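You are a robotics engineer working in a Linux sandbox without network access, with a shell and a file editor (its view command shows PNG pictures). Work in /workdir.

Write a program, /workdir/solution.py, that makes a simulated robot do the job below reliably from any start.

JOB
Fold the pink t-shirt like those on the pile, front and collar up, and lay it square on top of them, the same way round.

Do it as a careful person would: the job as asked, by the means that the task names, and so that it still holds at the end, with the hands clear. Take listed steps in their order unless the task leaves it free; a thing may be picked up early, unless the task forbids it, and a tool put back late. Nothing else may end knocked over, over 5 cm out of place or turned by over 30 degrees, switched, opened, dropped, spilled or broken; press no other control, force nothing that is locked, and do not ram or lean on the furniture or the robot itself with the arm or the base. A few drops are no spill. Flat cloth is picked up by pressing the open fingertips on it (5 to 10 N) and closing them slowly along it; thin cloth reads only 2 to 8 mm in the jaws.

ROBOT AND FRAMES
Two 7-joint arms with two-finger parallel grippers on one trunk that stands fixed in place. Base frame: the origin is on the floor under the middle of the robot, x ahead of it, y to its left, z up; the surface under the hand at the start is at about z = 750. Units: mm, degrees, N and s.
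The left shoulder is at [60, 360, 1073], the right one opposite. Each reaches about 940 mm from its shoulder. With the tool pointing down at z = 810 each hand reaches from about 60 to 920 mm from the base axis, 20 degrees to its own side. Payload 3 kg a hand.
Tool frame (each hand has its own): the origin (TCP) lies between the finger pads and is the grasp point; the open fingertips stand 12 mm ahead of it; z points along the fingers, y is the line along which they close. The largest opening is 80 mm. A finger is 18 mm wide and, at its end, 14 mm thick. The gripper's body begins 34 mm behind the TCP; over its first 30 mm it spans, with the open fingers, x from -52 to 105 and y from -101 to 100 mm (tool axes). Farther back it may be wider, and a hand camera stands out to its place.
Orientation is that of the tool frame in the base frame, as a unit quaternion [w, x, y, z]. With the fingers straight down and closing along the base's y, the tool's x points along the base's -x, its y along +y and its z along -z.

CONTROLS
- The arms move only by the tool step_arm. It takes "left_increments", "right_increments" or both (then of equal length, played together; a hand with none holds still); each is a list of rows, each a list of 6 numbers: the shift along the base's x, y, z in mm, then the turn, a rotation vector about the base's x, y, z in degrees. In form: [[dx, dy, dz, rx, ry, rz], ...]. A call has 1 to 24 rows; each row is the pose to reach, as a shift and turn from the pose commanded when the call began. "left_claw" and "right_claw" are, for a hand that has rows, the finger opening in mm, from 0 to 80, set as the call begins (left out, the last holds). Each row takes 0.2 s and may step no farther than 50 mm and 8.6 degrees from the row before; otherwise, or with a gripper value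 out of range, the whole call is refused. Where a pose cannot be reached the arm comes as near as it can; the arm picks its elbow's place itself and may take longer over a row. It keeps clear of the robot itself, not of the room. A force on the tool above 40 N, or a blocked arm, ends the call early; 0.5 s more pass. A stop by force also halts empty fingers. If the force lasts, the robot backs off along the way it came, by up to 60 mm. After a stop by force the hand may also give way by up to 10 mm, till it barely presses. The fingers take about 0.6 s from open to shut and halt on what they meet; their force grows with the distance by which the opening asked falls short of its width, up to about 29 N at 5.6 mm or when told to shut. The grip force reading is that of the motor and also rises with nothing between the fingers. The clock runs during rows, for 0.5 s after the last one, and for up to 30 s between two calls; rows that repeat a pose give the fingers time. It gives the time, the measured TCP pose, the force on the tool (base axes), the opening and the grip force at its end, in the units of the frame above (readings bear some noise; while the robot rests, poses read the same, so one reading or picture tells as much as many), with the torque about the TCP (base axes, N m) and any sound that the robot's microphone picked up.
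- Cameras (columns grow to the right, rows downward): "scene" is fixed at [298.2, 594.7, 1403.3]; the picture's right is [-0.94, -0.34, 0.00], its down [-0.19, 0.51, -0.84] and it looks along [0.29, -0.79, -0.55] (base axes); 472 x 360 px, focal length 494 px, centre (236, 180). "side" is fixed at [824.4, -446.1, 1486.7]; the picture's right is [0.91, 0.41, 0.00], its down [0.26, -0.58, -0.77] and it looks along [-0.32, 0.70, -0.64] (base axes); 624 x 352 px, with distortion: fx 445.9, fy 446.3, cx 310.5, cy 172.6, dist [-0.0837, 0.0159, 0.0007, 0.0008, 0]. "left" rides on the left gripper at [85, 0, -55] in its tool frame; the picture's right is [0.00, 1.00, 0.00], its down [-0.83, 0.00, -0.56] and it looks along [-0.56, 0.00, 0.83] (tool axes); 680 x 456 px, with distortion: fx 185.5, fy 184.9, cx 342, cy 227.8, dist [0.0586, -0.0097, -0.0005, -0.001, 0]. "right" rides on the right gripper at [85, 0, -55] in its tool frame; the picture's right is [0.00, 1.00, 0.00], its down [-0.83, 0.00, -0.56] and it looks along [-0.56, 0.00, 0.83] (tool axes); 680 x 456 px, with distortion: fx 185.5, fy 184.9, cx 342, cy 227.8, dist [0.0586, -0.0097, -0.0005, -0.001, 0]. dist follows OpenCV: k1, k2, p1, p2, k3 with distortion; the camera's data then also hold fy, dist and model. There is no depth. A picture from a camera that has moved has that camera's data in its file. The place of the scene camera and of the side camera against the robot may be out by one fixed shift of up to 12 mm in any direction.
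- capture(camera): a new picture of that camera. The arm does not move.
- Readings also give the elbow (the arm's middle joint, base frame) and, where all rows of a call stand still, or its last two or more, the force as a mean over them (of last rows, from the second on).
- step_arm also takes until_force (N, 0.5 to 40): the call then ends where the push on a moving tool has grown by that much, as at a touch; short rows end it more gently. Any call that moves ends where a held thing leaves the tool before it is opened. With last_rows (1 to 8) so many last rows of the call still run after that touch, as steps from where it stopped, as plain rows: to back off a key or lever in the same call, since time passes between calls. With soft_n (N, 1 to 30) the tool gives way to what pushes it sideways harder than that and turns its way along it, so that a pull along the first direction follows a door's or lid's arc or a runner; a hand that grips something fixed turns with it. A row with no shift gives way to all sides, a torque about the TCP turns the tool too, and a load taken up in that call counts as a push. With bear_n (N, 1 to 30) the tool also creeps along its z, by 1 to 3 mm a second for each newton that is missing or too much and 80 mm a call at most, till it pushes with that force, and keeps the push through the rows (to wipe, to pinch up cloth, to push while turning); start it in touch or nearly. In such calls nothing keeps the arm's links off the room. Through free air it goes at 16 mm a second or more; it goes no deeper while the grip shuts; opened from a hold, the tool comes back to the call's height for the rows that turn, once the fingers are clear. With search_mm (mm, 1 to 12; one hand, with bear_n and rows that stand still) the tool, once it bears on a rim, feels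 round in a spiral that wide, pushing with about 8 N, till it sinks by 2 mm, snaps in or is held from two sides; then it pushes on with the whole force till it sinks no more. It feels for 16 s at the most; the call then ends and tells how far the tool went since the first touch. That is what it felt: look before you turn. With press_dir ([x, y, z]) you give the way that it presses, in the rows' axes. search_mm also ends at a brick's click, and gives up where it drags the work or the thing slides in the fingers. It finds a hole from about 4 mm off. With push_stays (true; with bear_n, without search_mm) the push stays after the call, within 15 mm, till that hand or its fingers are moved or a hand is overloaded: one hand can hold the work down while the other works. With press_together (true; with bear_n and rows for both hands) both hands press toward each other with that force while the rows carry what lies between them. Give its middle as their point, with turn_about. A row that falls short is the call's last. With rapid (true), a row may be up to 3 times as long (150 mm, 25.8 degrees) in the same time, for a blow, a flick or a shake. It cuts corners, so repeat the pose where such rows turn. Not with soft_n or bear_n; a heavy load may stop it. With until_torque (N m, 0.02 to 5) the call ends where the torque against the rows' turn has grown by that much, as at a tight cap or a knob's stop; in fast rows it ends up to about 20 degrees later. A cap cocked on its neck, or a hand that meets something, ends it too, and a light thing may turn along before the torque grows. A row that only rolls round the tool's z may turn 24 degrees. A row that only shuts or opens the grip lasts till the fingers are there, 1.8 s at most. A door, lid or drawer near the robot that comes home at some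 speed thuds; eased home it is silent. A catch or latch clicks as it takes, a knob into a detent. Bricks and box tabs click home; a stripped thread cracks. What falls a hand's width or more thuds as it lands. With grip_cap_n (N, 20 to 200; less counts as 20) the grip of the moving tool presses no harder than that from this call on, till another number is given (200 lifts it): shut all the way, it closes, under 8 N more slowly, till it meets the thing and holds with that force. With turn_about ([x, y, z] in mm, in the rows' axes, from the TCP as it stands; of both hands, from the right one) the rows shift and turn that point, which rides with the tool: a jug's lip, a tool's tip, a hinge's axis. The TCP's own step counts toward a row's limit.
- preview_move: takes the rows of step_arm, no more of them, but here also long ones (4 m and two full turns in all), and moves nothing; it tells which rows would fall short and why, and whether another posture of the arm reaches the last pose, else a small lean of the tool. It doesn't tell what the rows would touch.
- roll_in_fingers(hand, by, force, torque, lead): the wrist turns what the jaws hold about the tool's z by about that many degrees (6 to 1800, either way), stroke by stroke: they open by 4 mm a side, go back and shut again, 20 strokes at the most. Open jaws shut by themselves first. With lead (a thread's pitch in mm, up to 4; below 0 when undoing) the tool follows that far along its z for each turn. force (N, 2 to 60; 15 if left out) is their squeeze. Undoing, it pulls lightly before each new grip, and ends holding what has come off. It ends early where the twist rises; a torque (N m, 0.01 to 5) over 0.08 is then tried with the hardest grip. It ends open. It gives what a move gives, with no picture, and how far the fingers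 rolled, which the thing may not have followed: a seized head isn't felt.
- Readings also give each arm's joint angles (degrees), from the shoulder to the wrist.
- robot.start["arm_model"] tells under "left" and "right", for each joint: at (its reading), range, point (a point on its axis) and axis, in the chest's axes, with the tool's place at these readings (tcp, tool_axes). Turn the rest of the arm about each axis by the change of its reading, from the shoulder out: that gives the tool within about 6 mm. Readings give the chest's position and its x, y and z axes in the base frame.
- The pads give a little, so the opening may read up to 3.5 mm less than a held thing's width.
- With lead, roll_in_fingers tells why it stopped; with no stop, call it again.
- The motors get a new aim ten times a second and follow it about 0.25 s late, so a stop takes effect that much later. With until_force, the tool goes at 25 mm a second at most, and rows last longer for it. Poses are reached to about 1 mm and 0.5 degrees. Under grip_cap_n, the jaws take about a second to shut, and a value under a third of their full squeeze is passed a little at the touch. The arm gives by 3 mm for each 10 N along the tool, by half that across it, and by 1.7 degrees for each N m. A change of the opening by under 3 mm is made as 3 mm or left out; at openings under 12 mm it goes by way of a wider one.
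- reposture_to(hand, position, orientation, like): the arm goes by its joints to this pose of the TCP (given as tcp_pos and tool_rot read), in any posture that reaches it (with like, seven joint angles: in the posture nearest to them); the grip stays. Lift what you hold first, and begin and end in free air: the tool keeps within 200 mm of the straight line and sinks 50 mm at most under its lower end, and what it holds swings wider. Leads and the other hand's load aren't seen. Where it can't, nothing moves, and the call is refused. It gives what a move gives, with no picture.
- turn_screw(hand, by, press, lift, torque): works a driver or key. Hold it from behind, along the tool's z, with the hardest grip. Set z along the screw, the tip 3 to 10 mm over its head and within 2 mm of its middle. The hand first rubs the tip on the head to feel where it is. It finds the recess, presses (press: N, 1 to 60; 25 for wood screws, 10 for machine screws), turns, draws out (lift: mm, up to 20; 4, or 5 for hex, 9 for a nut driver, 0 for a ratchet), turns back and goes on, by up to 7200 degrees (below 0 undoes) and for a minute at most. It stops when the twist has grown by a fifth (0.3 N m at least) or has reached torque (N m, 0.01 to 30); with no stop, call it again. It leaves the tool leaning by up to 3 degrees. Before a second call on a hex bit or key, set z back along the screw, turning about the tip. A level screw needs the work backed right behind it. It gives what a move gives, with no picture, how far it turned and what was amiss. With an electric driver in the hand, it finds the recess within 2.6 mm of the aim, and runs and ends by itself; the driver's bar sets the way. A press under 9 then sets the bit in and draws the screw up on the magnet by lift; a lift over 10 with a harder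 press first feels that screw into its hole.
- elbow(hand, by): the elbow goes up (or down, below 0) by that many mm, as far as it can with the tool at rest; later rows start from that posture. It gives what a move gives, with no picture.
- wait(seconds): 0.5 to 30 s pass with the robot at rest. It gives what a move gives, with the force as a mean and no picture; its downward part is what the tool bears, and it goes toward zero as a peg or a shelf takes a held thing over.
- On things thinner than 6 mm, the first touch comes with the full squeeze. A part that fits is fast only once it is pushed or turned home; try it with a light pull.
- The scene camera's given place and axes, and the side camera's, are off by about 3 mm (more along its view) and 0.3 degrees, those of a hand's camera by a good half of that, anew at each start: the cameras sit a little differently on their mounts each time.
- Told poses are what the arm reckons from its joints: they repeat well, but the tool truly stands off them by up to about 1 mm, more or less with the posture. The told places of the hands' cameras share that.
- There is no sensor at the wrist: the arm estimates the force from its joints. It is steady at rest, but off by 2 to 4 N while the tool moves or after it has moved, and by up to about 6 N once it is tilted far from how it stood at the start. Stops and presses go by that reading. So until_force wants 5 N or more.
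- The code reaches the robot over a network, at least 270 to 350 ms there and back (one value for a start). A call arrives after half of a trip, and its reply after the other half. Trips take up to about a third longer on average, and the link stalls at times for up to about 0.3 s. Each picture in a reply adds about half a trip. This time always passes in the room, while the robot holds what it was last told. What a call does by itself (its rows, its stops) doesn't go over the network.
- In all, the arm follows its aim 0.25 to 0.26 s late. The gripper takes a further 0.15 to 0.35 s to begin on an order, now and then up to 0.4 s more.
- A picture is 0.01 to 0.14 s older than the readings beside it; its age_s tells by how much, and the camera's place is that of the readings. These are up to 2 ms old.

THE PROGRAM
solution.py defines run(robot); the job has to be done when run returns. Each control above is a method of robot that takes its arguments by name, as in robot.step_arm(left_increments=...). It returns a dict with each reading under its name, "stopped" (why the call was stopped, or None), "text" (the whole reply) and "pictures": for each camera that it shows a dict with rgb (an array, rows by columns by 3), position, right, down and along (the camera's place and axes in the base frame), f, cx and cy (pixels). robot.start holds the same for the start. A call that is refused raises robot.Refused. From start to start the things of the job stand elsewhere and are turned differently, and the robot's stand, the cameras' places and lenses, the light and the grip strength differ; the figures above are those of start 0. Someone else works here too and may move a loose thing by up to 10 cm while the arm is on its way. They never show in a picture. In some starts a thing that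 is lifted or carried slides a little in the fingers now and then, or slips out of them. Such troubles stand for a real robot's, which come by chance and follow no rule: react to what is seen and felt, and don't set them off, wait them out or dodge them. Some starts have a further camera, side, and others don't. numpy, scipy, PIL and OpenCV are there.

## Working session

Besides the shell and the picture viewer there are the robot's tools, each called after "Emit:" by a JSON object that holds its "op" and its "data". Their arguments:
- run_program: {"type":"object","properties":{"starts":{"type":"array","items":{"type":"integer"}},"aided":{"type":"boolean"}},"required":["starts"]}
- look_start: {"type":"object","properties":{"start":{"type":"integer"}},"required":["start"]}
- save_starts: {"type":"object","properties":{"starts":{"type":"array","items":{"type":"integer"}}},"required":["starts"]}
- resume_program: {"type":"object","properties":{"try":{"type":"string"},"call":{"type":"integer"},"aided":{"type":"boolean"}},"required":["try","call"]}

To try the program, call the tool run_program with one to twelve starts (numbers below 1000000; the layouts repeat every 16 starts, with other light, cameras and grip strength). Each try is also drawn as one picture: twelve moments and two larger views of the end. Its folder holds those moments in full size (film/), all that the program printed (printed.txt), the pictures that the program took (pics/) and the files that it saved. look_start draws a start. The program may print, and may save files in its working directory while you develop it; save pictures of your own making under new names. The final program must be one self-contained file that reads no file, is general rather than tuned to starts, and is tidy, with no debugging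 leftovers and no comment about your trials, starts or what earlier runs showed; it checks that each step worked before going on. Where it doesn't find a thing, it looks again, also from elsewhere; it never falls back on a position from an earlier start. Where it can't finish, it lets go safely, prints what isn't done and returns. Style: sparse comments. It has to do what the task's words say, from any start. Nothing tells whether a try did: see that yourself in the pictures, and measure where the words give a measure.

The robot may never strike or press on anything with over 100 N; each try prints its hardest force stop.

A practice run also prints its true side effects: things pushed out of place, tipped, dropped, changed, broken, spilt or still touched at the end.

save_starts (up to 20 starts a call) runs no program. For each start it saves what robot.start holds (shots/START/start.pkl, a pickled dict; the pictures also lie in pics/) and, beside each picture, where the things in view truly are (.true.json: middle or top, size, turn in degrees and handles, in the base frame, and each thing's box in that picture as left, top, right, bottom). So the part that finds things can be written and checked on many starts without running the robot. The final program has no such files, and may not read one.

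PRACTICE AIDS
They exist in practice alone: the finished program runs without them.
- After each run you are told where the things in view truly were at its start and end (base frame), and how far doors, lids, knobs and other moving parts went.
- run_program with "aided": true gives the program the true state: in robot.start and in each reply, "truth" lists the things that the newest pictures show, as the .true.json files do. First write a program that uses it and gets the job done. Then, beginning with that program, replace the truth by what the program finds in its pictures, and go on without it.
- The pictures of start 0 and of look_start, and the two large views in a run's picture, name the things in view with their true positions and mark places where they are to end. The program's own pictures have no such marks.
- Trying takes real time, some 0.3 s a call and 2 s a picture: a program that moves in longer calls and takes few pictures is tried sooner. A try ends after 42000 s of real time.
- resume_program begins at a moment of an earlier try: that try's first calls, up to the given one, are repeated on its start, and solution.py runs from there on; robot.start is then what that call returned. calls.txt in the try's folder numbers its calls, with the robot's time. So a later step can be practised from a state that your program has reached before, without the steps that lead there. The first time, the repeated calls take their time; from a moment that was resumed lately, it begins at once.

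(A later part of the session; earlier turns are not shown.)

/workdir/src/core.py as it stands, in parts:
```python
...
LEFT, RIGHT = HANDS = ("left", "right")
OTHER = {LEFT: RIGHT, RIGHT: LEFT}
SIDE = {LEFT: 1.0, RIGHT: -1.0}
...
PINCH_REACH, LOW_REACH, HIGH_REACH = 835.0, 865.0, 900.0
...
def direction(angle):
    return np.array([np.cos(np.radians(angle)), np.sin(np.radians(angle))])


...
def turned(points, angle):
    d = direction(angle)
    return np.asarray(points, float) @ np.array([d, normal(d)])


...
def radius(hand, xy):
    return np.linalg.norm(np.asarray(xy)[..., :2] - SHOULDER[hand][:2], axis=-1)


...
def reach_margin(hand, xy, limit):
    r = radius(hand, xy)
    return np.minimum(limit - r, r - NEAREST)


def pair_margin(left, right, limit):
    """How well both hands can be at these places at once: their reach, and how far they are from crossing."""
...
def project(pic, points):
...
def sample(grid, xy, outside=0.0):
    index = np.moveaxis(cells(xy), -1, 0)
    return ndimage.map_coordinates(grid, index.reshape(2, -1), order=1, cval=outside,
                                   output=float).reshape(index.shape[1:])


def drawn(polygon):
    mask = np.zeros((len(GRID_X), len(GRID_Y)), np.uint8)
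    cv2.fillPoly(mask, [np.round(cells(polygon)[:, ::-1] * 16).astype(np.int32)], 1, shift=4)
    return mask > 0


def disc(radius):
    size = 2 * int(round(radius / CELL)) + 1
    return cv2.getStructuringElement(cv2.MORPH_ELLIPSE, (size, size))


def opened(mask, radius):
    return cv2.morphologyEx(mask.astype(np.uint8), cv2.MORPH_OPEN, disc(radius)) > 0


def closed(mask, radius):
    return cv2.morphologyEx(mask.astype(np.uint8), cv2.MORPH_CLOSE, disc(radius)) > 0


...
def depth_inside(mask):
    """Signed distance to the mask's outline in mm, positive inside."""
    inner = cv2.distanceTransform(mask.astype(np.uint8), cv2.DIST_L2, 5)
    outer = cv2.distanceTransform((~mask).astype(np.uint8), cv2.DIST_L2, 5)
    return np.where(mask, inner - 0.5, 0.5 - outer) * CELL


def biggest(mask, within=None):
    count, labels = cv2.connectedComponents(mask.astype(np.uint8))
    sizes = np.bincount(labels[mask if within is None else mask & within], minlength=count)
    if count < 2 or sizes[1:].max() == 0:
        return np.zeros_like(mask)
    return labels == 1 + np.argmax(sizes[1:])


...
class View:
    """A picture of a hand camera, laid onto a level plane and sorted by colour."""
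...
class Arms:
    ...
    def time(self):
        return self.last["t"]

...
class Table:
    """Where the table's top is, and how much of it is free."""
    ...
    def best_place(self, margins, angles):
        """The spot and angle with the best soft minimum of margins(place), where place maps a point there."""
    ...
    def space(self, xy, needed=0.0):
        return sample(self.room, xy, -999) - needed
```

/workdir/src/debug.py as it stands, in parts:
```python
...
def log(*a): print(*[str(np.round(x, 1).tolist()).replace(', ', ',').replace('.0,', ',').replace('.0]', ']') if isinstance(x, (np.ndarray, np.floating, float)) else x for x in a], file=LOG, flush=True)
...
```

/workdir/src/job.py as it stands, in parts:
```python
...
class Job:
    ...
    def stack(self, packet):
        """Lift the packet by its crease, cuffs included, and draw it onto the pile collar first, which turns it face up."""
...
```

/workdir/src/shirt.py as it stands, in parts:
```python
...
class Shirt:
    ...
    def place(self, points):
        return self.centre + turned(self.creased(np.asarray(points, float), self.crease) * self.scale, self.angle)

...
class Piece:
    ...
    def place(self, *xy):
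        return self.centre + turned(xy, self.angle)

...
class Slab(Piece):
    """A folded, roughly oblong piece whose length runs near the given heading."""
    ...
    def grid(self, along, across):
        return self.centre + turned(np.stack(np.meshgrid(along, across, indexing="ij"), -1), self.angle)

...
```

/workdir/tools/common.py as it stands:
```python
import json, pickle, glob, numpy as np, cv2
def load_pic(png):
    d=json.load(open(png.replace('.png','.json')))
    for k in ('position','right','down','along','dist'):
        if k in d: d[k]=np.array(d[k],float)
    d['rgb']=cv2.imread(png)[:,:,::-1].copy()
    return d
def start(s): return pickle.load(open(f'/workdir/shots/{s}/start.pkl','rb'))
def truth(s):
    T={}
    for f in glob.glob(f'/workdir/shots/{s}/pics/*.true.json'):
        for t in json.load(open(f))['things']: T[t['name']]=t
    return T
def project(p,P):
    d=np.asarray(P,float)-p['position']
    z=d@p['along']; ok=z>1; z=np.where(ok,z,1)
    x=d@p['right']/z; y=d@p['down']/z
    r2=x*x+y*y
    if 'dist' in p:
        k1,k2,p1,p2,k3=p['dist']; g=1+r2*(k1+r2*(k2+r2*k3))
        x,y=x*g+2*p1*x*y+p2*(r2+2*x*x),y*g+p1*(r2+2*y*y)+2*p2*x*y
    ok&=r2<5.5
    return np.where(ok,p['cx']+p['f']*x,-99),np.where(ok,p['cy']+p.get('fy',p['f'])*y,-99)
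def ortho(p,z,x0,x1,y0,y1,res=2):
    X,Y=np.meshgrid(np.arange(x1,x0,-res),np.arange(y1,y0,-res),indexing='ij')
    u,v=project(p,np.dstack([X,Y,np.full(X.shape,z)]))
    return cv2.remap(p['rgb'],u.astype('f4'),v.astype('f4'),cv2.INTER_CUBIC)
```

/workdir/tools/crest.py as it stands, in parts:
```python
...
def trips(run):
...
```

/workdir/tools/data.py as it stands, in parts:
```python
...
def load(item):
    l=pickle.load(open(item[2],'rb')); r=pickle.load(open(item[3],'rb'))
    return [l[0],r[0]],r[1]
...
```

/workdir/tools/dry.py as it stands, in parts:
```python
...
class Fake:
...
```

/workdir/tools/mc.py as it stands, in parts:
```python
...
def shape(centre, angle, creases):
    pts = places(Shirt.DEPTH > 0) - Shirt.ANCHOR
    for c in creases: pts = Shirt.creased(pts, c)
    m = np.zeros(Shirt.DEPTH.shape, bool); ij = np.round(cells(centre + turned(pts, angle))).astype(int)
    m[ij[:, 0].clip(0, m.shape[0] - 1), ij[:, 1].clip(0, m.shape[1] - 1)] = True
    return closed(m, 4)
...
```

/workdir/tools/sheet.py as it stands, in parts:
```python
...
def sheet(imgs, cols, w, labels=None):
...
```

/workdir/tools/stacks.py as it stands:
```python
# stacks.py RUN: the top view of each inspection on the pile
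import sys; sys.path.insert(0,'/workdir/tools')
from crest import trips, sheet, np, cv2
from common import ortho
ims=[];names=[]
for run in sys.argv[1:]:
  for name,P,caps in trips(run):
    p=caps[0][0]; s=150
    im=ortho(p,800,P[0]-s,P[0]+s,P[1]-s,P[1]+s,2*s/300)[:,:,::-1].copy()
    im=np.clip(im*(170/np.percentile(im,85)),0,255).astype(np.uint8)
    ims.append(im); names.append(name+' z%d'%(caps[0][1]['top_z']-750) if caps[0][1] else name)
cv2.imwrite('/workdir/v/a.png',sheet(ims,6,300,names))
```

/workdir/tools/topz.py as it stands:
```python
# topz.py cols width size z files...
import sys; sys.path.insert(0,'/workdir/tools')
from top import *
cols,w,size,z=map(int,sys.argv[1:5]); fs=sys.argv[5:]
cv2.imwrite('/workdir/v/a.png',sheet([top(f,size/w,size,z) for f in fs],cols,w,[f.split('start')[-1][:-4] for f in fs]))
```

```bash
cd /workdir; cat > /tmp/trail2.py <<'E'
import sys,pickle
sys.path.insert(0,'/workdir/tools')
from dry import Fake
exec(''.join(open('/workdir/src/%s.py'%n).read() for n in('core','shirt','job')))
R=pickle.load(open('/workdir/v/decide.pkl','rb')); seen={}
for r in R: seen[r['start']%16]=r
for k,r in sorted(seen.items()):
    T=Table.__new__(Table); T.__dict__=r['table']; f=Fake(k); ang=47. if k in(4,8) else 2.
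    pm=drawn(np.array(f.pile)+turned([(105,86),(105,-86),(-105,-86),(-105,86)],ang)); from_pile=-depth_inside(pm); space=T.space
    for holder in HANDS:
        taker=OTHER[holder]; o=[]
        for edge,L in ((-190,600),(-20,600),(0,570)):
            M=lambda place:[reach_margin(holder, place(0, 0), 860), reach_margin(holder, place(L, 0), LOW_REACH),
            pair_margin(*[place(330, 0), place(L, 0)][::-1 if holder == LEFT else 1], PINCH_REACH),
            reach_margin(taker, place(100, 0), 800), radius(taker, place(100, 0)) - 350, radius(holder, place(L, 0)) - 350,
            space(place(0, 0), 60), space(place(150, 0), 100), space(place(340, 0), 80), space(place(L, 0), edge),
            sample(from_pile, place(470, 0)) - 90, sample(from_pile, place(L, 0)) - 50]
            sc,spot,a=T.best_place(M,SIDE[holder]*90+np.arange(-45,46,15)); m=np.array(M(lambda *xy:(spot+turned(xy,a))[None]))[:,0]
            o.append('%4d %s %4d end%4d w%d:%d'%(sc,spot.astype(int),a,space((spot+L*direction(a))[None])[0],m.argmin(),m.min()))
        print(k,f.pile,holder[0],' | '.join(o))
E
python /tmp/trail2.py
```

```text
0 (540, -415) l   86 [ 490 -170]   75 end -58 w6:97 |   51 [ 430 -210]   60 end  43 w6:60 |   53 [ 430 -210]   60 end  69 w6:60
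0 (540, -415) r   61 [510 210]  -60 end 165 w10:73 |   61 [510 210]  -60 end 165 w10:73 |   61 [510 210]  -60 end 162 w10:73
1 (640, -415) l   72 [ 600 -170]   90 end -77 w2:85 |   46 [ 520 -210]   60 end  43 w6:55 |   48 [ 520 -210]   60 end  71 w6:55
1 (640, -415) r   37 [540 230]  -60 end 109 w2:51 |   37 [540 230]  -60 end 109 w2:51 |   40 [540 230]  -60 end 111 w11:52
2 (540, -664) l   51 [ 440 -340]   60 end -76 w0:63 |   14 [ 390 -350]   45 end  26 w6:25 |   19 [ 400 -350]   45 end  48 w2:31
2 (540, -664) r   14 [390  10]  -45 end 162 w2:24 |   14 [390  10]  -45 end 162 w2:24 |   16 [710  10] -120 end 100 w6:33
4 (958, -53) l   17 [740 -30]  120 end  16 w2:32 |   14 [740 -40]  120 end  23 w7:32 |   16 [740 -30]  120 end  44 w2:32
4 (958, -53) r    8 [470 370]  -60 end  36 w0:22 |    8 [470 370]  -60 end  36 w0:22 |    7 [470 370]  -60 end  46 w0:22
5 (540, -714) l   31 [ 420 -370]   60 end -98 w8:44 |    5 [ 390 -380]   45 end   6 w2:17 |   10 [ 390 -380]   45 end  27 w6:27
5 (540, -714) r    9 [510 -40] -105 end  49 w11:28 |    9 [510 -40] -105 end  49 w11:28 |    7 [510 -40] -105 end  57 w6:29
6 (590, -614) l   57 [ 490 -300]   60 end -68 w0:72 |   14 [ 450 -380]   60 end  12 w0:23 |   16 [ 450 -370]   60 end  27 w9:27
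6 (590, -614) r   17 [730  50] -120 end  77 w11:30 |   17 [730  50] -120 end  77 w11:30 |   24 [730  50] -120 end  92 w6:42
7 (540, -614) l   70 [ 450 -310]   60 end -57 w0:84 |   23 [ 400 -300]   45 end  26 w2:35 |   30 [ 400 -310]   45 end  59 w6:41
7 (540, -614) r   33 [400  50]  -45 end 146 w6:41 |   33 [400  50]  -45 end 146 w6:41 |   32 [400  50]  -45 end 167 w6:41
8 (887, -124) l   36 [660 -80]  105 end  53 w2:45 |   35 [660 -80]  105 end  53 w2:45 |   35 [660 -80]  105 end  79 w2:45
8 (887, -124) r   24 [490 340]  -75 end -12 w8:35 |   13 [400 310]  -60 end  40 w8:32 |   13 [390 330]  -60 end  60 w6:29
9 (590, -664) l   41 [ 480 -330]   60 end -86 w0:52 |   -4 [ 430 -410]   60 end  -6 w0:5 |    0 [ 430 -330]   45 end  27 w2:10
9 (590, -664) r   15 [710  10] -120 end  57 w5:30 |   15 [710  10] -120 end  57 w5:30 |   17 [710  10] -120 end  72 w6:33
10 (490, -614) l   74 [ 440 -310]   60 end -58 w8:86 |   36 [ 380 -310]   45 end  36 w2:51 |   41 [ 390 -310]   45 end  57 w2:54
10 (490, -614) r   41 [380  30]  -45 end 124 w2:45 |   41 [380  30]  -45 end 124 w2:45 |   36 [390  40]  -60 end 114 w6:51
11 (490, -614) l   71 [ 450 -310]   60 end -60 w8:84 |   26 [ 390 -310]   45 end  34 w6:39 |   32 [ 400 -310]   45 end  55 w2:45
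11 (490, -614) r   34 [390  40]  -45 end 110 w6:43 |   34 [390  40]  -45 end 110 w6:43 |   34 [400  40]  -60 end 125 w2:46
12 (540, -415) l   86 [ 490 -170]   75 end -62 w6:98 |   47 [ 440 -210]   60 end  37 w9:57 |   50 [ 430 -210]   60 end  65 w6:59
12 (540, -415) r   60 [510 210]  -60 end 167 w10:73 |   60 [510 210]  -60 end 167 w10:73 |   60 [510 210]  -60 end 162 w10:73
13 (640, -614) l   43 [ 520 -290]   60 end -78 w6:59 |    4 [ 490 -370]   60 end   3 w0:12 |    6 [ 490 -360]   60 end  19 w9:19
13 (640, -614) r   25 [730  40] -120 end  29 w5:38 |   23 [740  50] -120 end  39 w6:42 |   25 [740  50] -120 end  54 w6:42
15 (640, -664) l   29 [ 510 -320]   60 end-100 w0:44 |  -13 [ 470 -400]   60 end -16 w0:-3 |  -11 [ 480 -390]   60 end   0 w9:0
15 (640, -664) r   15 [710   0] -120 end   9 w2:27 |   13 [720  10] -120 end  19 w2:29 |   12 [720  10] -120 end  34 w2:29
```

```bash
cd /workdir; python tools/slips.py 020 021; grep -h "stopped in" runs/02[01]*/log.txt | sed 's/.*stopped in row [0-9]* ([a-z]* hand): //' | sed 's/[0-9.]\+/N/g' | cut -c1-70 | sort | uniq -c; grep -h "MISHAP" runs/0{17,20,21}*/log.txt | sed 's/[0-9.]\+/N/g' | cut -c1-140 | sort | uniq -c
```

```text
H held [5, 6, 6, 7, 8, 8, 9, 10, 11, 11, 11, 12, 12, 13, 13, 14, 15, 16, 18, 18, 19, 19, 19, 20, 21, 22, 22, 22, 22, 22, 23, 23, 23, 24, 25, 25, 25, 26, 26, 28, 37, 41]
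S held [0, 1, 3, 3, 4, 5, 6, 6, 7, 7, 7, 7, 8, 8, 9, 9, 9, 9, 9, 9, 9, 9, 10, 10, 10, 10, 10, 11, 11, 11, 11, 12, 12, 13, 13, 13, 13, 13, 14, 14, 14, 14, 14, 15, 15, 15, 15, 15, 15, 16, 16, 16, 16, 17, 17, 17, 17, 17, 18, 18, 18, 18, 19, 19, 19, 19, 22, 22, 23, 25, 27, 30, 36, 46, 65, 68, 68, 69, 72, 72, 73, 75, 76, 78, 80, 80, 81, 82, 85, 117, 127, 127]
146l 4.8 lay_by_corners S 18 span 443
149r 4.3 lay_by_corners S 11 span 496
153r 4.8 lay_by_corners S 9 span 520
161l 4.4 take_lowest_point H 12 span 560
161r 5.4 lay_by_corners S 18 span 520
162r 4.1 take_lowest_point H 12 span 560
164r 5.2 lay_by_corners S 21 span 517
164r 5.5 lay_by_corners H 30 span 486
      2 the arm was blocked (arm near the other arm); the commanded pose is no
      4 the arm was blocked (hand on the other arm); the commanded pose is now
     68 the force on the tool changed by as much as was asked; the commanded p
     17 the force on the tool passed its limit at N N (the readings are from a
      5 the held thing left the tool; the commanded pose is now the measured o
      1   MISHAP a part of it sticks out and it is not smooth
      7   MISHAP an arm fell short
      1   MISHAP it is not smooth
      1   MISHAP it is not square on the pile
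      2   MISHAP it is not square on the pile and a part of it sticks out and it is not smooth
      1   MISHAP it is not square on the pile and a part of it sticks out and its front is not up
      1   MISHAP its size differs from the pile's and it is not smooth
      1   MISHAP its size differs from the pile's and it is not square on the pile
      1   MISHAP stopped in row N (left hand): the arm was blocked (arm near the other arm); the commanded pose is now the measured one
      2   MISHAP stopped in row N (left hand): the arm was blocked (hand on the other arm); the commanded pose is now the measured one
      3   MISHAP stopped in row N (left hand): the force on the tool passed its limit at N N (the readings are from after the stop) (hand on the oth
      3   MISHAP stopped in row N (right hand): the force on the tool passed its limit at N N (the readings are from after the stop) (hand on the ot
      1   MISHAP stopped in row N (right hand): the force on the tool passed its limit at N N (the readings are from after the stop); the commanded 
      8   MISHAP the cloth slipped out
```

```bash
cd /workdir; cat > /tmp/sp.py <<'E'
import re,glob,pickle,numpy as np
rows=[]
for d in sorted(glob.glob('/workdir/runs/02[01]_*')):
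    L=open(d+'/log.txt').read().split('\n'); grip={}; cap=None
    for i,l in enumerate(L):
        m=re.match(r'#(\d+) (\S+)',l)
        if not m: continue
        f=glob.glob(d+'/cap%03d_*.pkl'%int(m[1])) or ([] if m[2]=='cap' else glob.glob(d+'/cap%03d_*.pkl'%(int(m[1])-1)))
        if f: cap=f[0]
        hs={h:(eval(p),eval(F),float(g)) for h,p,F,g in re.findall(r'([lr]) (\[[^\]]*\]) f(\S+) g(\S+)',l)}
        if m[2].startswith('pinch'):
            for h in hs:
                C=np.array(pickle.load(open(cap,'rb'))[1]['own_corners'])[:,:2]; dd=np.linalg.norm(C-hs[h][0][:2],axis=1)
                grip[h]=('HHSS'[dd.argmin()] if dd.min()<50 else 'x',hs[h][2])
        if m[2].startswith('stretch') and L[i-1].split()[1].startswith('stretch') and hs['l'][0][2]>1100:
            nxt=L[i+1] if L[i+1].startswith('#') else (L[i+2] if 'place' in L[i+1] else l)
            nh={h:float(g) for h,g in re.findall(r'([lr]) \[[^\]]*\] f\S+ g(\S+)',nxt)}
            lost=''.join(h for h in 'lr' if min(hs[h][2],nh.get(h,9))<0.7)
            rows.append((''.join(sorted(grip['l'][0]+grip['r'][0])),int(np.linalg.norm(np.subtract(hs['l'][0],hs['r'][0]))),lost,'' if 'stopped' in l else 'nostop',max(abs(hs['l'][1][1]),abs(hs['r'][1][1])),grip['l'][1],grip['r'][1]))
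for k in sorted({r[0] for r in rows}):
    print(k,' '.join('%d%s%s(%d)'%(r[1],'LOST' if r[2] else '',r[3],r[4]) for r in sorted(rows) if r[0]==k))
E
python /tmp/sp.py
```

```text
HH 281(8)
HS 400(3) 424(3) 465(4) 471(2) 473(2) 475(2) 481(6) 492(5) 493(4) 500(4) 501(4) 502(4) 511(4) 517LOST(1) 523(5) 525(4) 525(4) 532(2) 532(6) 537(4) 539(3) 548(6) 553(4) 555(4) 557nostop(6) 558nostop(3) 558nostop(5) 558nostop(6) 558nostop(6) 559(5) 559nostop(3) 559nostop(5) 560LOST(1) 561nostop(5) 562nostop(4) 562nostop(4)
Hx 428(2) 439(2) 448(5) 486LOST(2) 501(4) 504(3) 506(1) 513(1) 517(2) 519(4) 523(3) 526(3) 527(3) 528(5) 531(4) 546(5) 560LOST(0)
SS 404(0) 410(5) 443LOST(0) 453(6) 460(6) 467(5) 474(3) 477(2) 477(3) 485(5) 485(5) 488(5) 489(4) 496LOST(1) 498(4) 499(4) 503(2) 503(5) 505(4) 505(6) 510(3) 513(4) 513(5) 514(4) 520LOST(1) 520LOST(2)
Sx 377(3)
```

```bash
cd /workdir; python tools/crest2.py 020 | sed 's/np.float64//g' | cut -c1-110; python tools/stacks.py 020; python - <<'E'
import sys; sys.path.insert(0,'/workdir/tools')
from common import *
for s in (0,1,5,4,8):
    for n,t in truth(s).items():
        if 'teal' in n or 'pile' in n or 'cream' in n: print(s,{k:v for k,v in t.items() if k!='box'})
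E
```

```text
144:80 true 106.0 fur 0.18 LxW [202. 194.] S [0.45 0.63] [(104.0), (104.0), (116.0), (104.0)] bad 0.02
144:87 true 84.0 fur 0.12 LxW [213. 196.] S [0.54 0.69] [(77.0), (74.0), (131.0), (131.0)] bad 0.03
145:102 true 108.0 fur 0.35 LxW [200. 199.] S [0.36 0.62] [(104.0), (107.0), (137.0), (134.0)] bad 0.05
145:109 true 91.0 fur 0.10 LxW [223. 200.] S [0.48 0.66] [(89.0), (89.0), (137.0), (137.0)] bad 0.05
146:70 true 99.0 fur 0.07 LxW [221. 208.] S [0.47 0.62] [(104.0), (107.0), (110.0), (107.0)] bad 0.01
146:77 true 95.0 fur 0.06 LxW [224. 209.] S [0.43 0.59] [(98.0), (98.0), (119.0), (131.0)] bad 0.03
149:109 true 108.0 fur 0.49 LxW [193. 212.] S [0.38 0.61] [(104.0), (104.0), (137.0), (137.0)] bad 0.03
149:116 true 97.0 fur 0.33 LxW [222. 208.] S [0.46 0.65] [(83.0), (86.0), (131.0), (131.0)] bad 0.03
150:81 true 89.0 fur 0.07 LxW [213. 186.] S [0.5  0.69] [(89.0), (89.0), (137.0), (137.0)] bad 0.05
150:88 true 99.0 fur 0.47 LxW [231. 191.] S [0.39 0.61] [(86.0), (89.0), (89.0), (86.0)] bad 0.01
151:85 true 85.0 fur 0.12 LxW [223. 210.] S [0.55 0.71] [(86.0), (86.0), (113.0), (110.0)] bad 0.02
151:92 true 76.0 fur 0.07 LxW [229. 210.] S [0.55 0.72] [(77.0), (77.0), (110.0), (104.0)] bad 0.02
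152:88 true 105.0 fur 0.11 LxW [213. 185.] S [0.5  0.69] [(92.0), (98.0), (119.0), (116.0)] bad 0.03
152:95 true 93.0 fur 0.11 LxW [221. 185.] S [0.52 0.7 ] [(86.0), (89.0), (92.0), (89.0)] bad 0.02
156:95 true 90.0 fur 0.10 LxW [220. 207.] S [0.51 0.68] [(89.0), (89.0), (137.0), (137.0)] bad 0.05
156:102 true 88.0 fur 0.07 LxW [222. 208.] S [0.53 0.69] [(89.0), (89.0), (113.0), (113.0)] bad 0.02
157:55 true 86.0 fur 0.15 LxW [208. 196.] S [0.52 0.69] [(83.0), (83.0), (83.0), (83.0)] bad 0.01
157:62 true 85.0 fur 0.14 LxW [210. 196.] S [0.52 0.68] [(83.0), (83.0), (83.0), (83.0)] bad 0.00
159:79 true 101.0 fur 0.20 LxW [206. 183.] S [0.53 0.68] [(95.0), (95.0), (128.0), (128.0)] bad 0.04
159:86 true 96.0 fur 0.34 LxW [220. 182.] S [0.4  0.63] [(86.0), (80.0), (128.0), (125.0)] bad 0.04
0 {'name': 'folded teal t-shirt', 'centre': [540.0, -415.0, 781.0], 'size': [189.0, 229.0, 21.0], 'yaw': -89.0, 'tilt': 0, 'foot_top_z': [771.0, 792.0]}
0 {'name': 'folded cream t-shirt', 'centre': [550.0, -411.0, 760.0], 'size': [189.0, 229.0, 21.0], 'yaw': -91.0, 'tilt': 0, 'foot_top_z': [748.0, 772.0]}
1 {'name': 'folded teal t-shirt', 'centre': [640.0, -415.0, 781.0], 'size': [189.0, 229.0, 21.0], 'yaw': -89.0, 'tilt': 0, 'foot_top_z': [771.0, 792.0]}
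1 {'name': 'folded cream t-shirt', 'centre': [650.0, -411.0, 760.0], 'size': [189.0, 229.0, 21.0], 'yaw': -91.0, 'tilt': 0, 'foot_top_z': [748.0, 772.0]}
5 {'name': 'folded teal t-shirt', 'centre': [540.0, -714.0, 781.0], 'size': [189.0, 229.0, 21.0], 'yaw': -89.0, 'tilt': 0, 'foot_top_z': [771.0, 792.0]}
5 {'name': 'folded cream t-shirt', 'centre': [550.0, -710.0, 760.0], 'size': [189.0, 229.0, 21.0], 'yaw': -91.0, 'tilt': 0, 'foot_top_z': [748.0, 772.0]}
4 {'name': 'folded teal t-shirt', 'centre': [958.0, -53.0, 781.0], 'size': [189.0, 229.0, 21.0], 'yaw': -44.0, 'tilt': 0, 'foot_top_z': [771.0, 792.0]}
4 {'name': 'folded cream t-shirt', 'centre': [962.0, -43.0, 760.0], 'size': [189.0, 229.0, 21.0], 'yaw': -46.0, 'tilt': 0, 'foot_top_z': [748.0, 772.0]}
8 {'name': 'folded teal t-shirt', 'centre': [887.0, -124.0, 781.0], 'size': [189.0, 229.0, 21.0], 'yaw': -44.0, 'tilt': 0, 'foot_top_z': [771.0, 792.0]}
8 {'name': 'folded cream t-shirt', 'centre': [891.0, -114.0, 760.0], 'size': [189.0, 229.0, 21.0], 'yaw': -46.0, 'tilt': 0, 'foot_top_z': [748.0, 772.0]}
```

View /workdir/v/a.png

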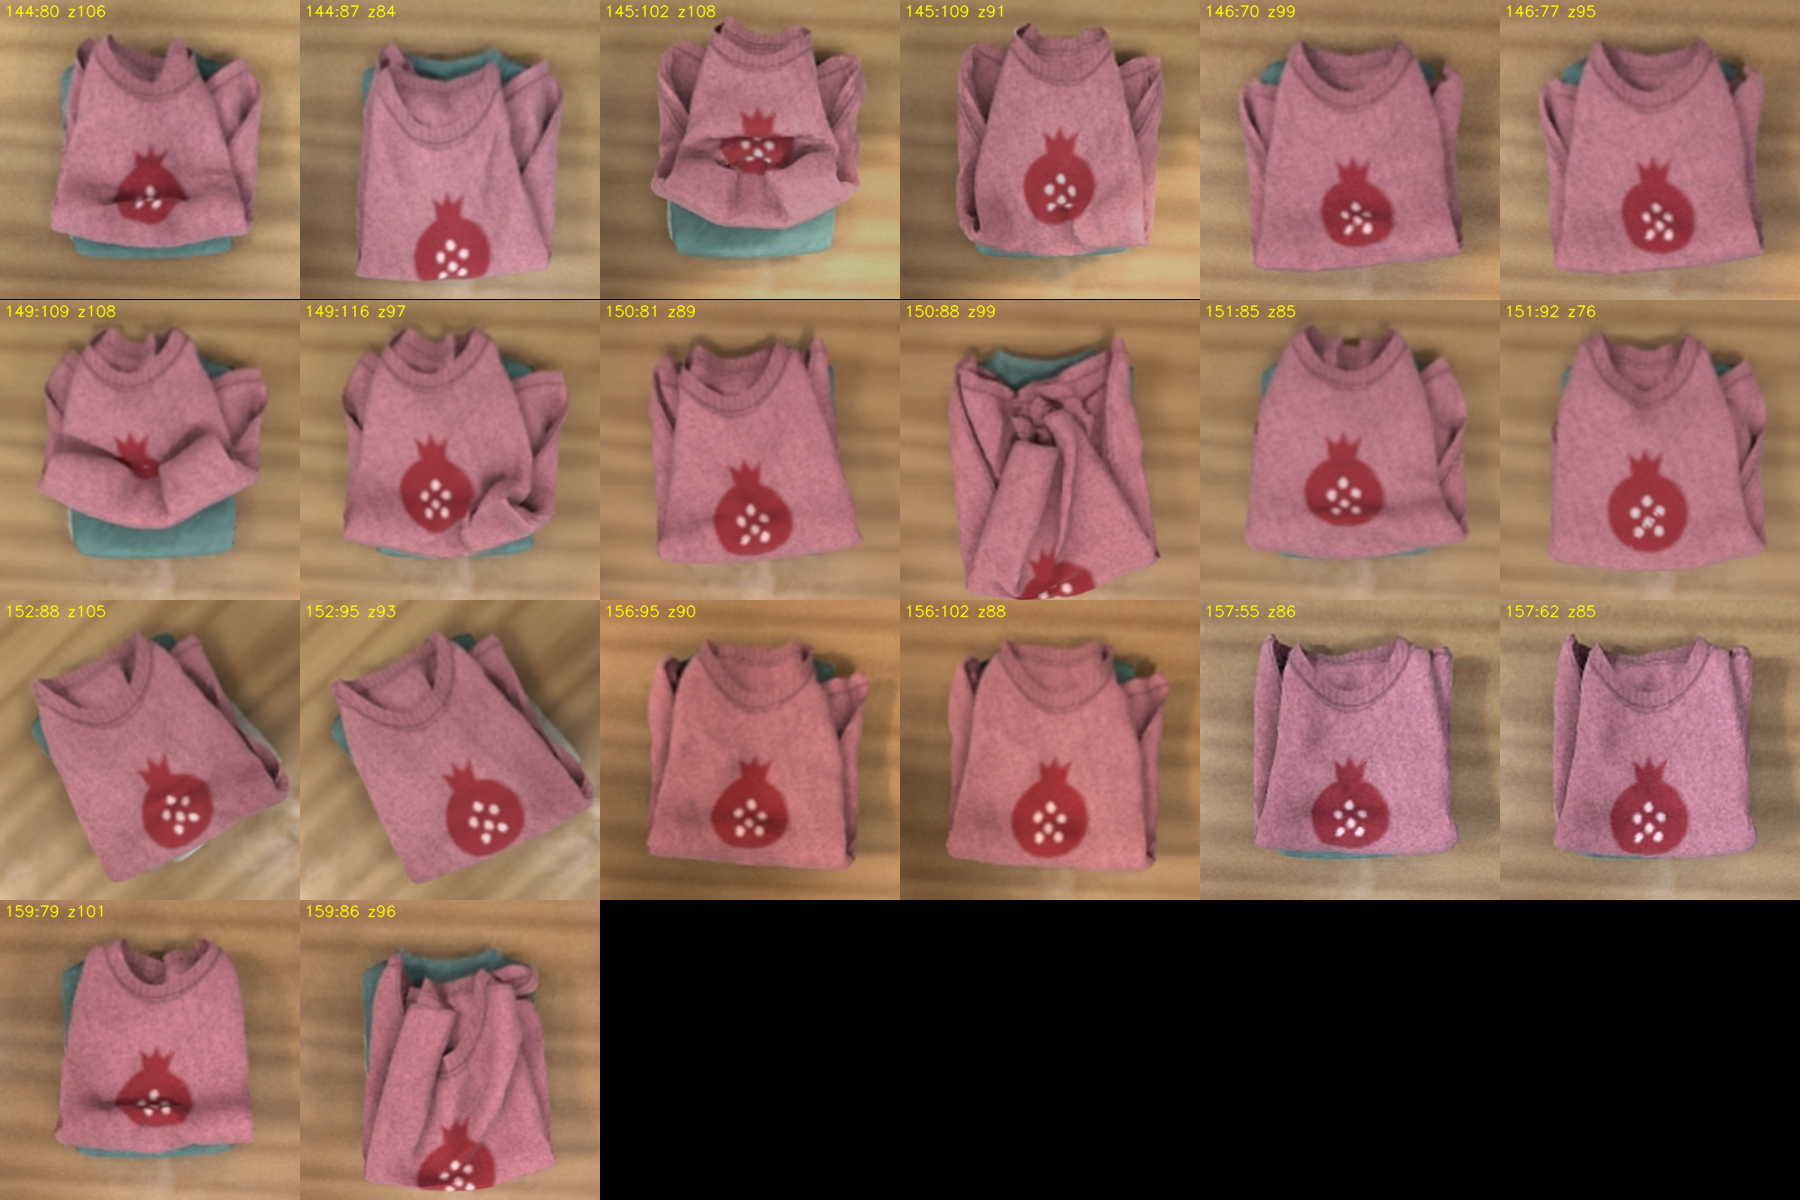

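```bash
cd /workdir; cat > /tmp/col.py <<'E'
import sys; sys.path.insert(0,'/workdir/tools')
from crest import *
def collar(self, view):
    shade = cv2.GaussianBlur(np.log(view.rgb[..., 0] + 4.0), (0, 0), 0.6)
    seams = cv2.morphologyEx(shade, cv2.MORPH_BLACKHAT, disc(6)).clip(max=0.2)
    arc = np.linspace(-42, 42, 29)
    depth, middle, bend, across = np.meshgrid(np.arange(38.0, 92.0, 1.5), np.arange(-54.0, 55.0, 2.0), np.arange(0.007, 0.022, 0.002), arc, indexing="ij")
    curves = np.stack([self.length / 2 - depth + bend * across ** 2, middle + across], -1)
    scores = sample(seams, self.centre + turned(curves, self.angle)).mean(axis=-1)
    i=np.unravel_index(np.argmax(scores), scores.shape)
    return middle[i][0], curves[i], scores.max(), np.median(scores)
ims=[];names=[]
import time
for run in ('020','021'):
  for name,P,caps in trips(run):
    v=View(caps[0][0],54); s=Slab(biggest(closed(opened(v.pink,3),4)),P[2]); t=time.time(); c,curve,sc,md=collar(s,v); t=time.time()-t
    neck=turned(np.array(caps[0][1]['neck'][:2])-s.centre,-s.angle)
    g=s.grid(np.arange(130,-10,-1.),np.arange(110,-110,-1.)); p=caps[0][0]
    im=cv2.remap(p['rgb'],*project(p,np.dstack([g,np.full(g.shape[:2],804.)])),cv2.INTER_CUBIC)[:,:,::-1]
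    im=np.clip(im*(170/np.percentile(im,85)),0,255).astype(np.uint8).copy()
    for q in curve[::2]: cv2.circle(im,(int(110-q[1]),int(130-q[0])),1,(255,255,255),-1)
    cv2.circle(im,(int(110-neck[1]),int(130-neck[0])),3,(0,255,0),-1)
    ims.append(im); names.append('%s %d/%d %.0f'%(name,c,neck[1],100*sc))
print(t)
cv2.imwrite('/workdir/v/a.png',sheet(ims,8,220,names))
E
python /tmp/col.py
```

```text
0.03348040580749512
```

View /workdir/v/a.png

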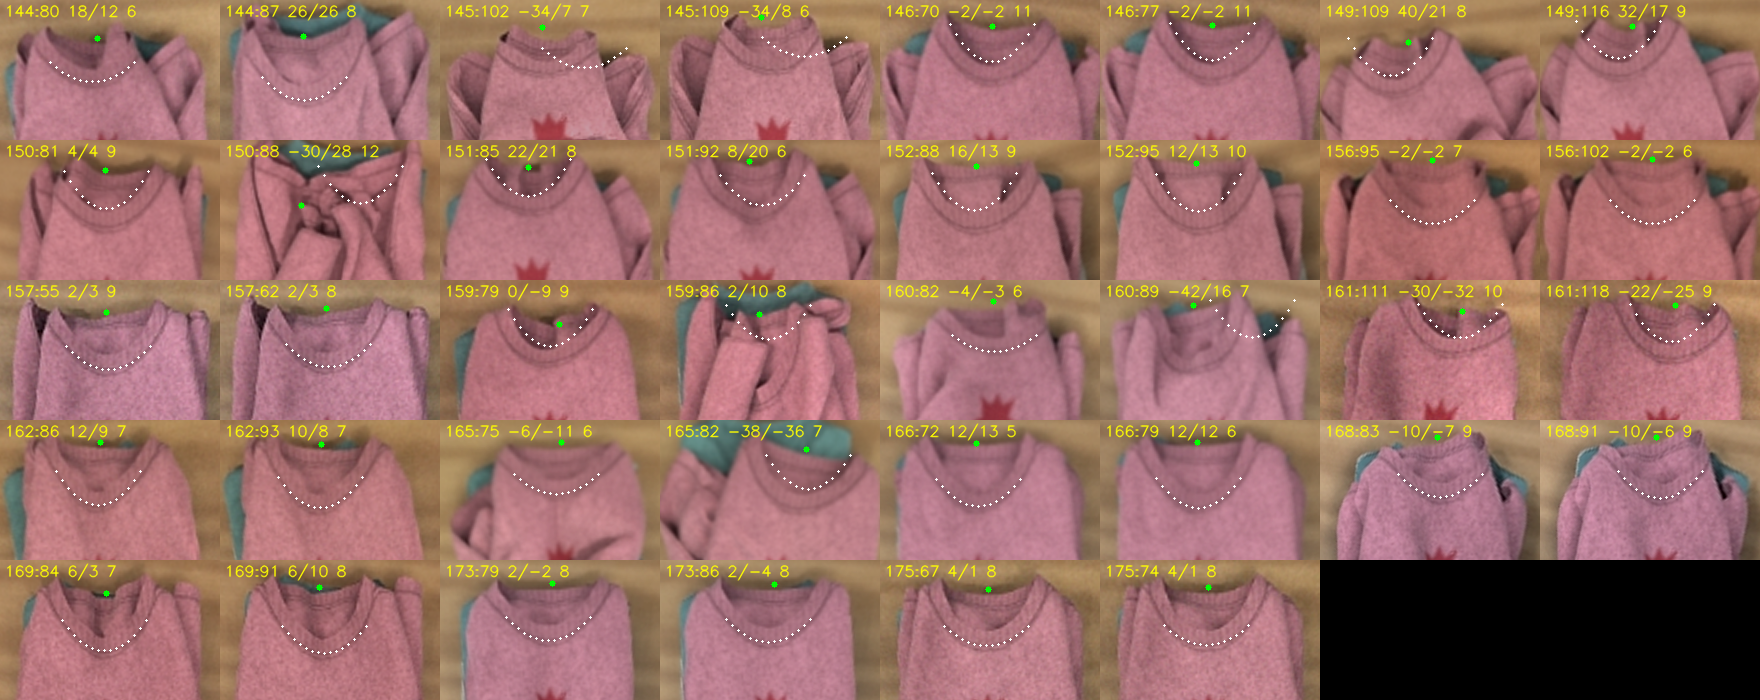

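```bash
cd /workdir; d=runs/021_start168; tail -22 $d/log.txt | cut -c1-200; ls $d/*.pkl | tail -6; ls $d/film | tail -4; f=$(ls $d/*.pkl | tail -3); python tools/topz.py 3 450 450 795 $f
```

```text
  furrows 16.3
  crest 104.0
  front True
  FLAWS ['it is not square on the pile', 'it is not smooth']
#88 stroke<finish t=228.2 +6.5 24r 86s l [701,-58,835] f[1,0,-1] g79.9 j3=15 
#89 stroke<finish t=230.1 +1.9 5r 54s l [661,-101,895] f[-1,0,-2] g79.9 j3=17 
#90 view_from_above<flaws t=232.6 +2.5 7r 6s l [730,46,1093] f[0,-1,-2] g79.9 j3=-2 
#91 cap left [[695,92,802],[817,23,799],[706,53,808],[749,8,800]] neck [789,106,793] open 0.26 top 843.0
#92 flaws<finish t=234.4 +1.8 1r 3s l [743,74,1004] f[-1,-1,-2] g79.9 j3=-2 
#93 cap left [[695,92,802],[817,23,799],[706,53,808],[749,8,800]] neck [789,106,793] open 0.26 top 843.0
#94 flaws<finish t=236.1 +1.7 1r 3s l [706,-4,1003] f[0,-1,-1] g79.9 j3=0 
#95 cap left [[695,92,802],[817,23,799],[706,53,808],[749,8,800]] neck [789,106,793] open 0.26 top 843.0
  SLAB [719,18.1] angle 54.8 LxW 233.2 177.4 over 9.3 fill 92.9
  furrows 15.2
  crest 98.0
  front True
  FLAWS ['it is not square on the pile', 'it is not smooth']
#96 push_pile<return_pile t=241.4 +5.3 16r 12s l [614,124,830] f[0,-1,1] g79.9 j3=26 | r [786,-492,1158] f[-2,0,0] g79.9 j3=-47 
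#97 push_pile<return_pile t=247.1 +5.7 24r 156s l [774,-21,779] f[0,-2,0] g79.9 j3=21 
#98 push_pile<return_pile t=249.7 +2.6 5r 7s l [760,-8,929] f[0,-1,1] g79.9 j3=29 
#99 view_from_above<return_pile t=253.8 +4.1 12r 10s l [709,4,1092] f[0,0,-1] g79.9 j3=-8 
cap
runs/021_start168/cap085_left.pkl
runs/021_start168/cap087_left.pkl
runs/021_start168/cap091_left.pkl
runs/021_start168/cap093_left.pkl
runs/021_start168/cap095_left.pkl
runs/021_start168/cap100_left.pkl
08_170s.png
09_201s.png
10_228s.png
11_255s.png
```

View /workdir/v/a.png

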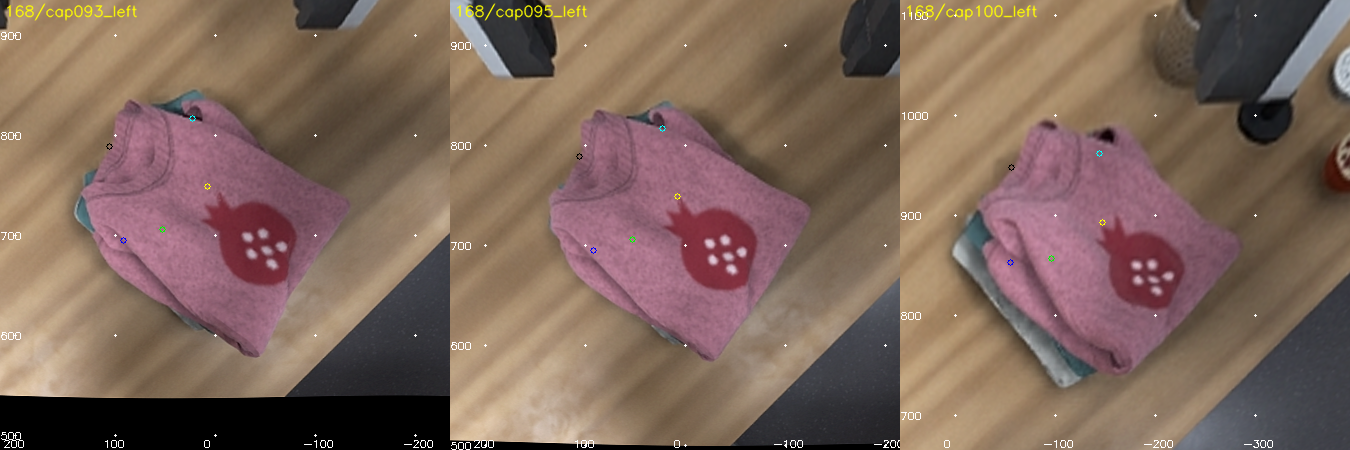

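```bash
cd /workdir; python - <<'E'
import pickle,numpy as np,glob,json
exec(open('src/core.py').read())
for run,s,a,b in (('021',168,95,100),):
  for n in (a,b):
    t=pickle.load(open(glob.glob('runs/%s_start%d/cap%03d_*'%(run,s,n))[0],'rb'))[1]
    P=np.array(t['own_corners']+[t['neck']]+[t['centre']]); print(n,P.tolist(),t['top_z'],t['corners'])
    if n==a: A=P[:,:2]
    else: B=P[:,:2]
  A0,B0=A-A.mean(0),B-B.mean(0); ang=np.degrees(np.arctan2((A0[:,0]*B0[:,1]-A0[:,1]*B0[:,0]).sum(),(A0*B0).sum())); print(ang,(turned(A0,ang)-B0).round())
  print('pile carried rigidly would be at',B.mean(0)+turned(np.array([726.8,20.9])-A.mean(0),ang))
E
ls runs/021_start168/pics | tail -4; ls runs/021_start168; cat runs/021_start168/printed.txt; python - <<'E'
import glob,json
fs=sorted(glob.glob('/workdir/runs/021_start168/pics/*.json')); print(fs[-3:])
E
grep -E "push_pile|return_pile|draw_pile|PILE" runs/020_start152/log.txt | cut -c1-150
```

```text
95 [[695.0, 92.0, 802.0], [817.0, 23.0, 799.0], [706.0, 53.0, 808.0], [749.0, 8.0, 800.0], [789.0, 106.0, 793.0], [705.0, 9.0, 807.0]] 843.0 [[592.0, -19.0, 824.0], [725.0, -110.0, 802.0], [832.0, 91.0, 794.0], [742.0, 137.0, 794.0]]
100 [[853.0, -55.0, 801.0], [962.0, -144.0, 798.0], [857.0, -96.0, 808.0], [893.0, -147.0, 799.0], [948.0, -56.0, 794.0], [849.0, -139.0, 807.0]] 843.0 [[732.0, -148.0, 823.0], [849.0, -260.0, 803.0], [989.0, -79.0, 794.0], [907.0, -18.0, 793.0]]
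-9.347805999847898 [[-0. -0.]
 [ 0.  1.]
 [ 0.  0.]
 [-0. -0.]
 [-0. -1.]
 [ 0.  0.]]
pile carried rigidly would be at [ 872.70544385 -130.68761971]
122_left.json
122_left.png
128_left.json
128_left.png
calls.txt
cap002_left.pkl
cap003_right.pkl
cap005_right.pkl
cap009_right.pkl
cap013_left.pkl
cap021_left.pkl
cap022_right.pkl
cap031_left.pkl
cap032_right.pkl
cap041_left.pkl
cap042_right.pkl
cap048_left.pkl
cap049_right.pkl
cap054_left.pkl
cap055_right.pkl
cap060_left.pkl
cap061_right.pkl
cap066_left.pkl
cap067_right.pkl
cap069_right.pkl
cap078_right.pkl
cap083_left.pkl
cap085_left.pkl
cap087_left.pkl
cap091_left.pkl
cap093_left.pkl
cap095_left.pkl
cap100_left.pkl
film
film.png
log.txt
pics
printed.txt
solution.py
cap 254 7440
['/workdir/runs/021_start168/pics/120_left.json', '/workdir/runs/021_start168/pics/122_left.json', '/workdir/runs/021_start168/pics/128_left.json']
  PILE [885.1,-126] angle 47.3 LxW 209.9 175.0
  PILE [878.7,-101.9] angle 35.3 LxW 210.3 175.3
#78 draw_pile<stack t=195.8 +4.5 15r 272s r [819,-141,816] f[-3,0,0] g80.0 j3=-6 
#79 draw_pile<stack t=197.4 +1.6 5r 109s r [820,-141,806] f[-1,1,-1] g80.0 j3=-6 stopped in row 4 (right hand): the force on the tool changed by as mu
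#80 draw_pile<stack t=202.8 +5.4 23r 379s r [656,92,800] f[3,-5,9] g80.0 j3=-34 
#81 draw_pile<stack t=204.0 +1.2 2r 80s r [655,93,886] f[-1,1,-2] g80.0 j3=-34 
  PILE [716.7,130.4] angle 35.3 LxW 210.6 176.9
#100 push_pile<return_pile t=243.5 +5.5 17r 13s l [626,254,828] f[1,1,0] g80.0 j3=35 | r [789,-473,1157] f[-1,-1,-1] g80.0 j3=-50 
#101 push_pile<return_pile t=249.2 +5.7 24r 169s l [792,22,784] f[-2,4,10] g79.8 j3=29 
#102 push_pile<return_pile t=252.0 +2.8 10r 81s l [781,36,928] f[1,-1,0] g80.0 j3=42 
#103 view_from_above<return_pile t=255.2 +3.2 12r 8s l [714,15,1092] f[0,0,-2] g80.0 j3=3 
```

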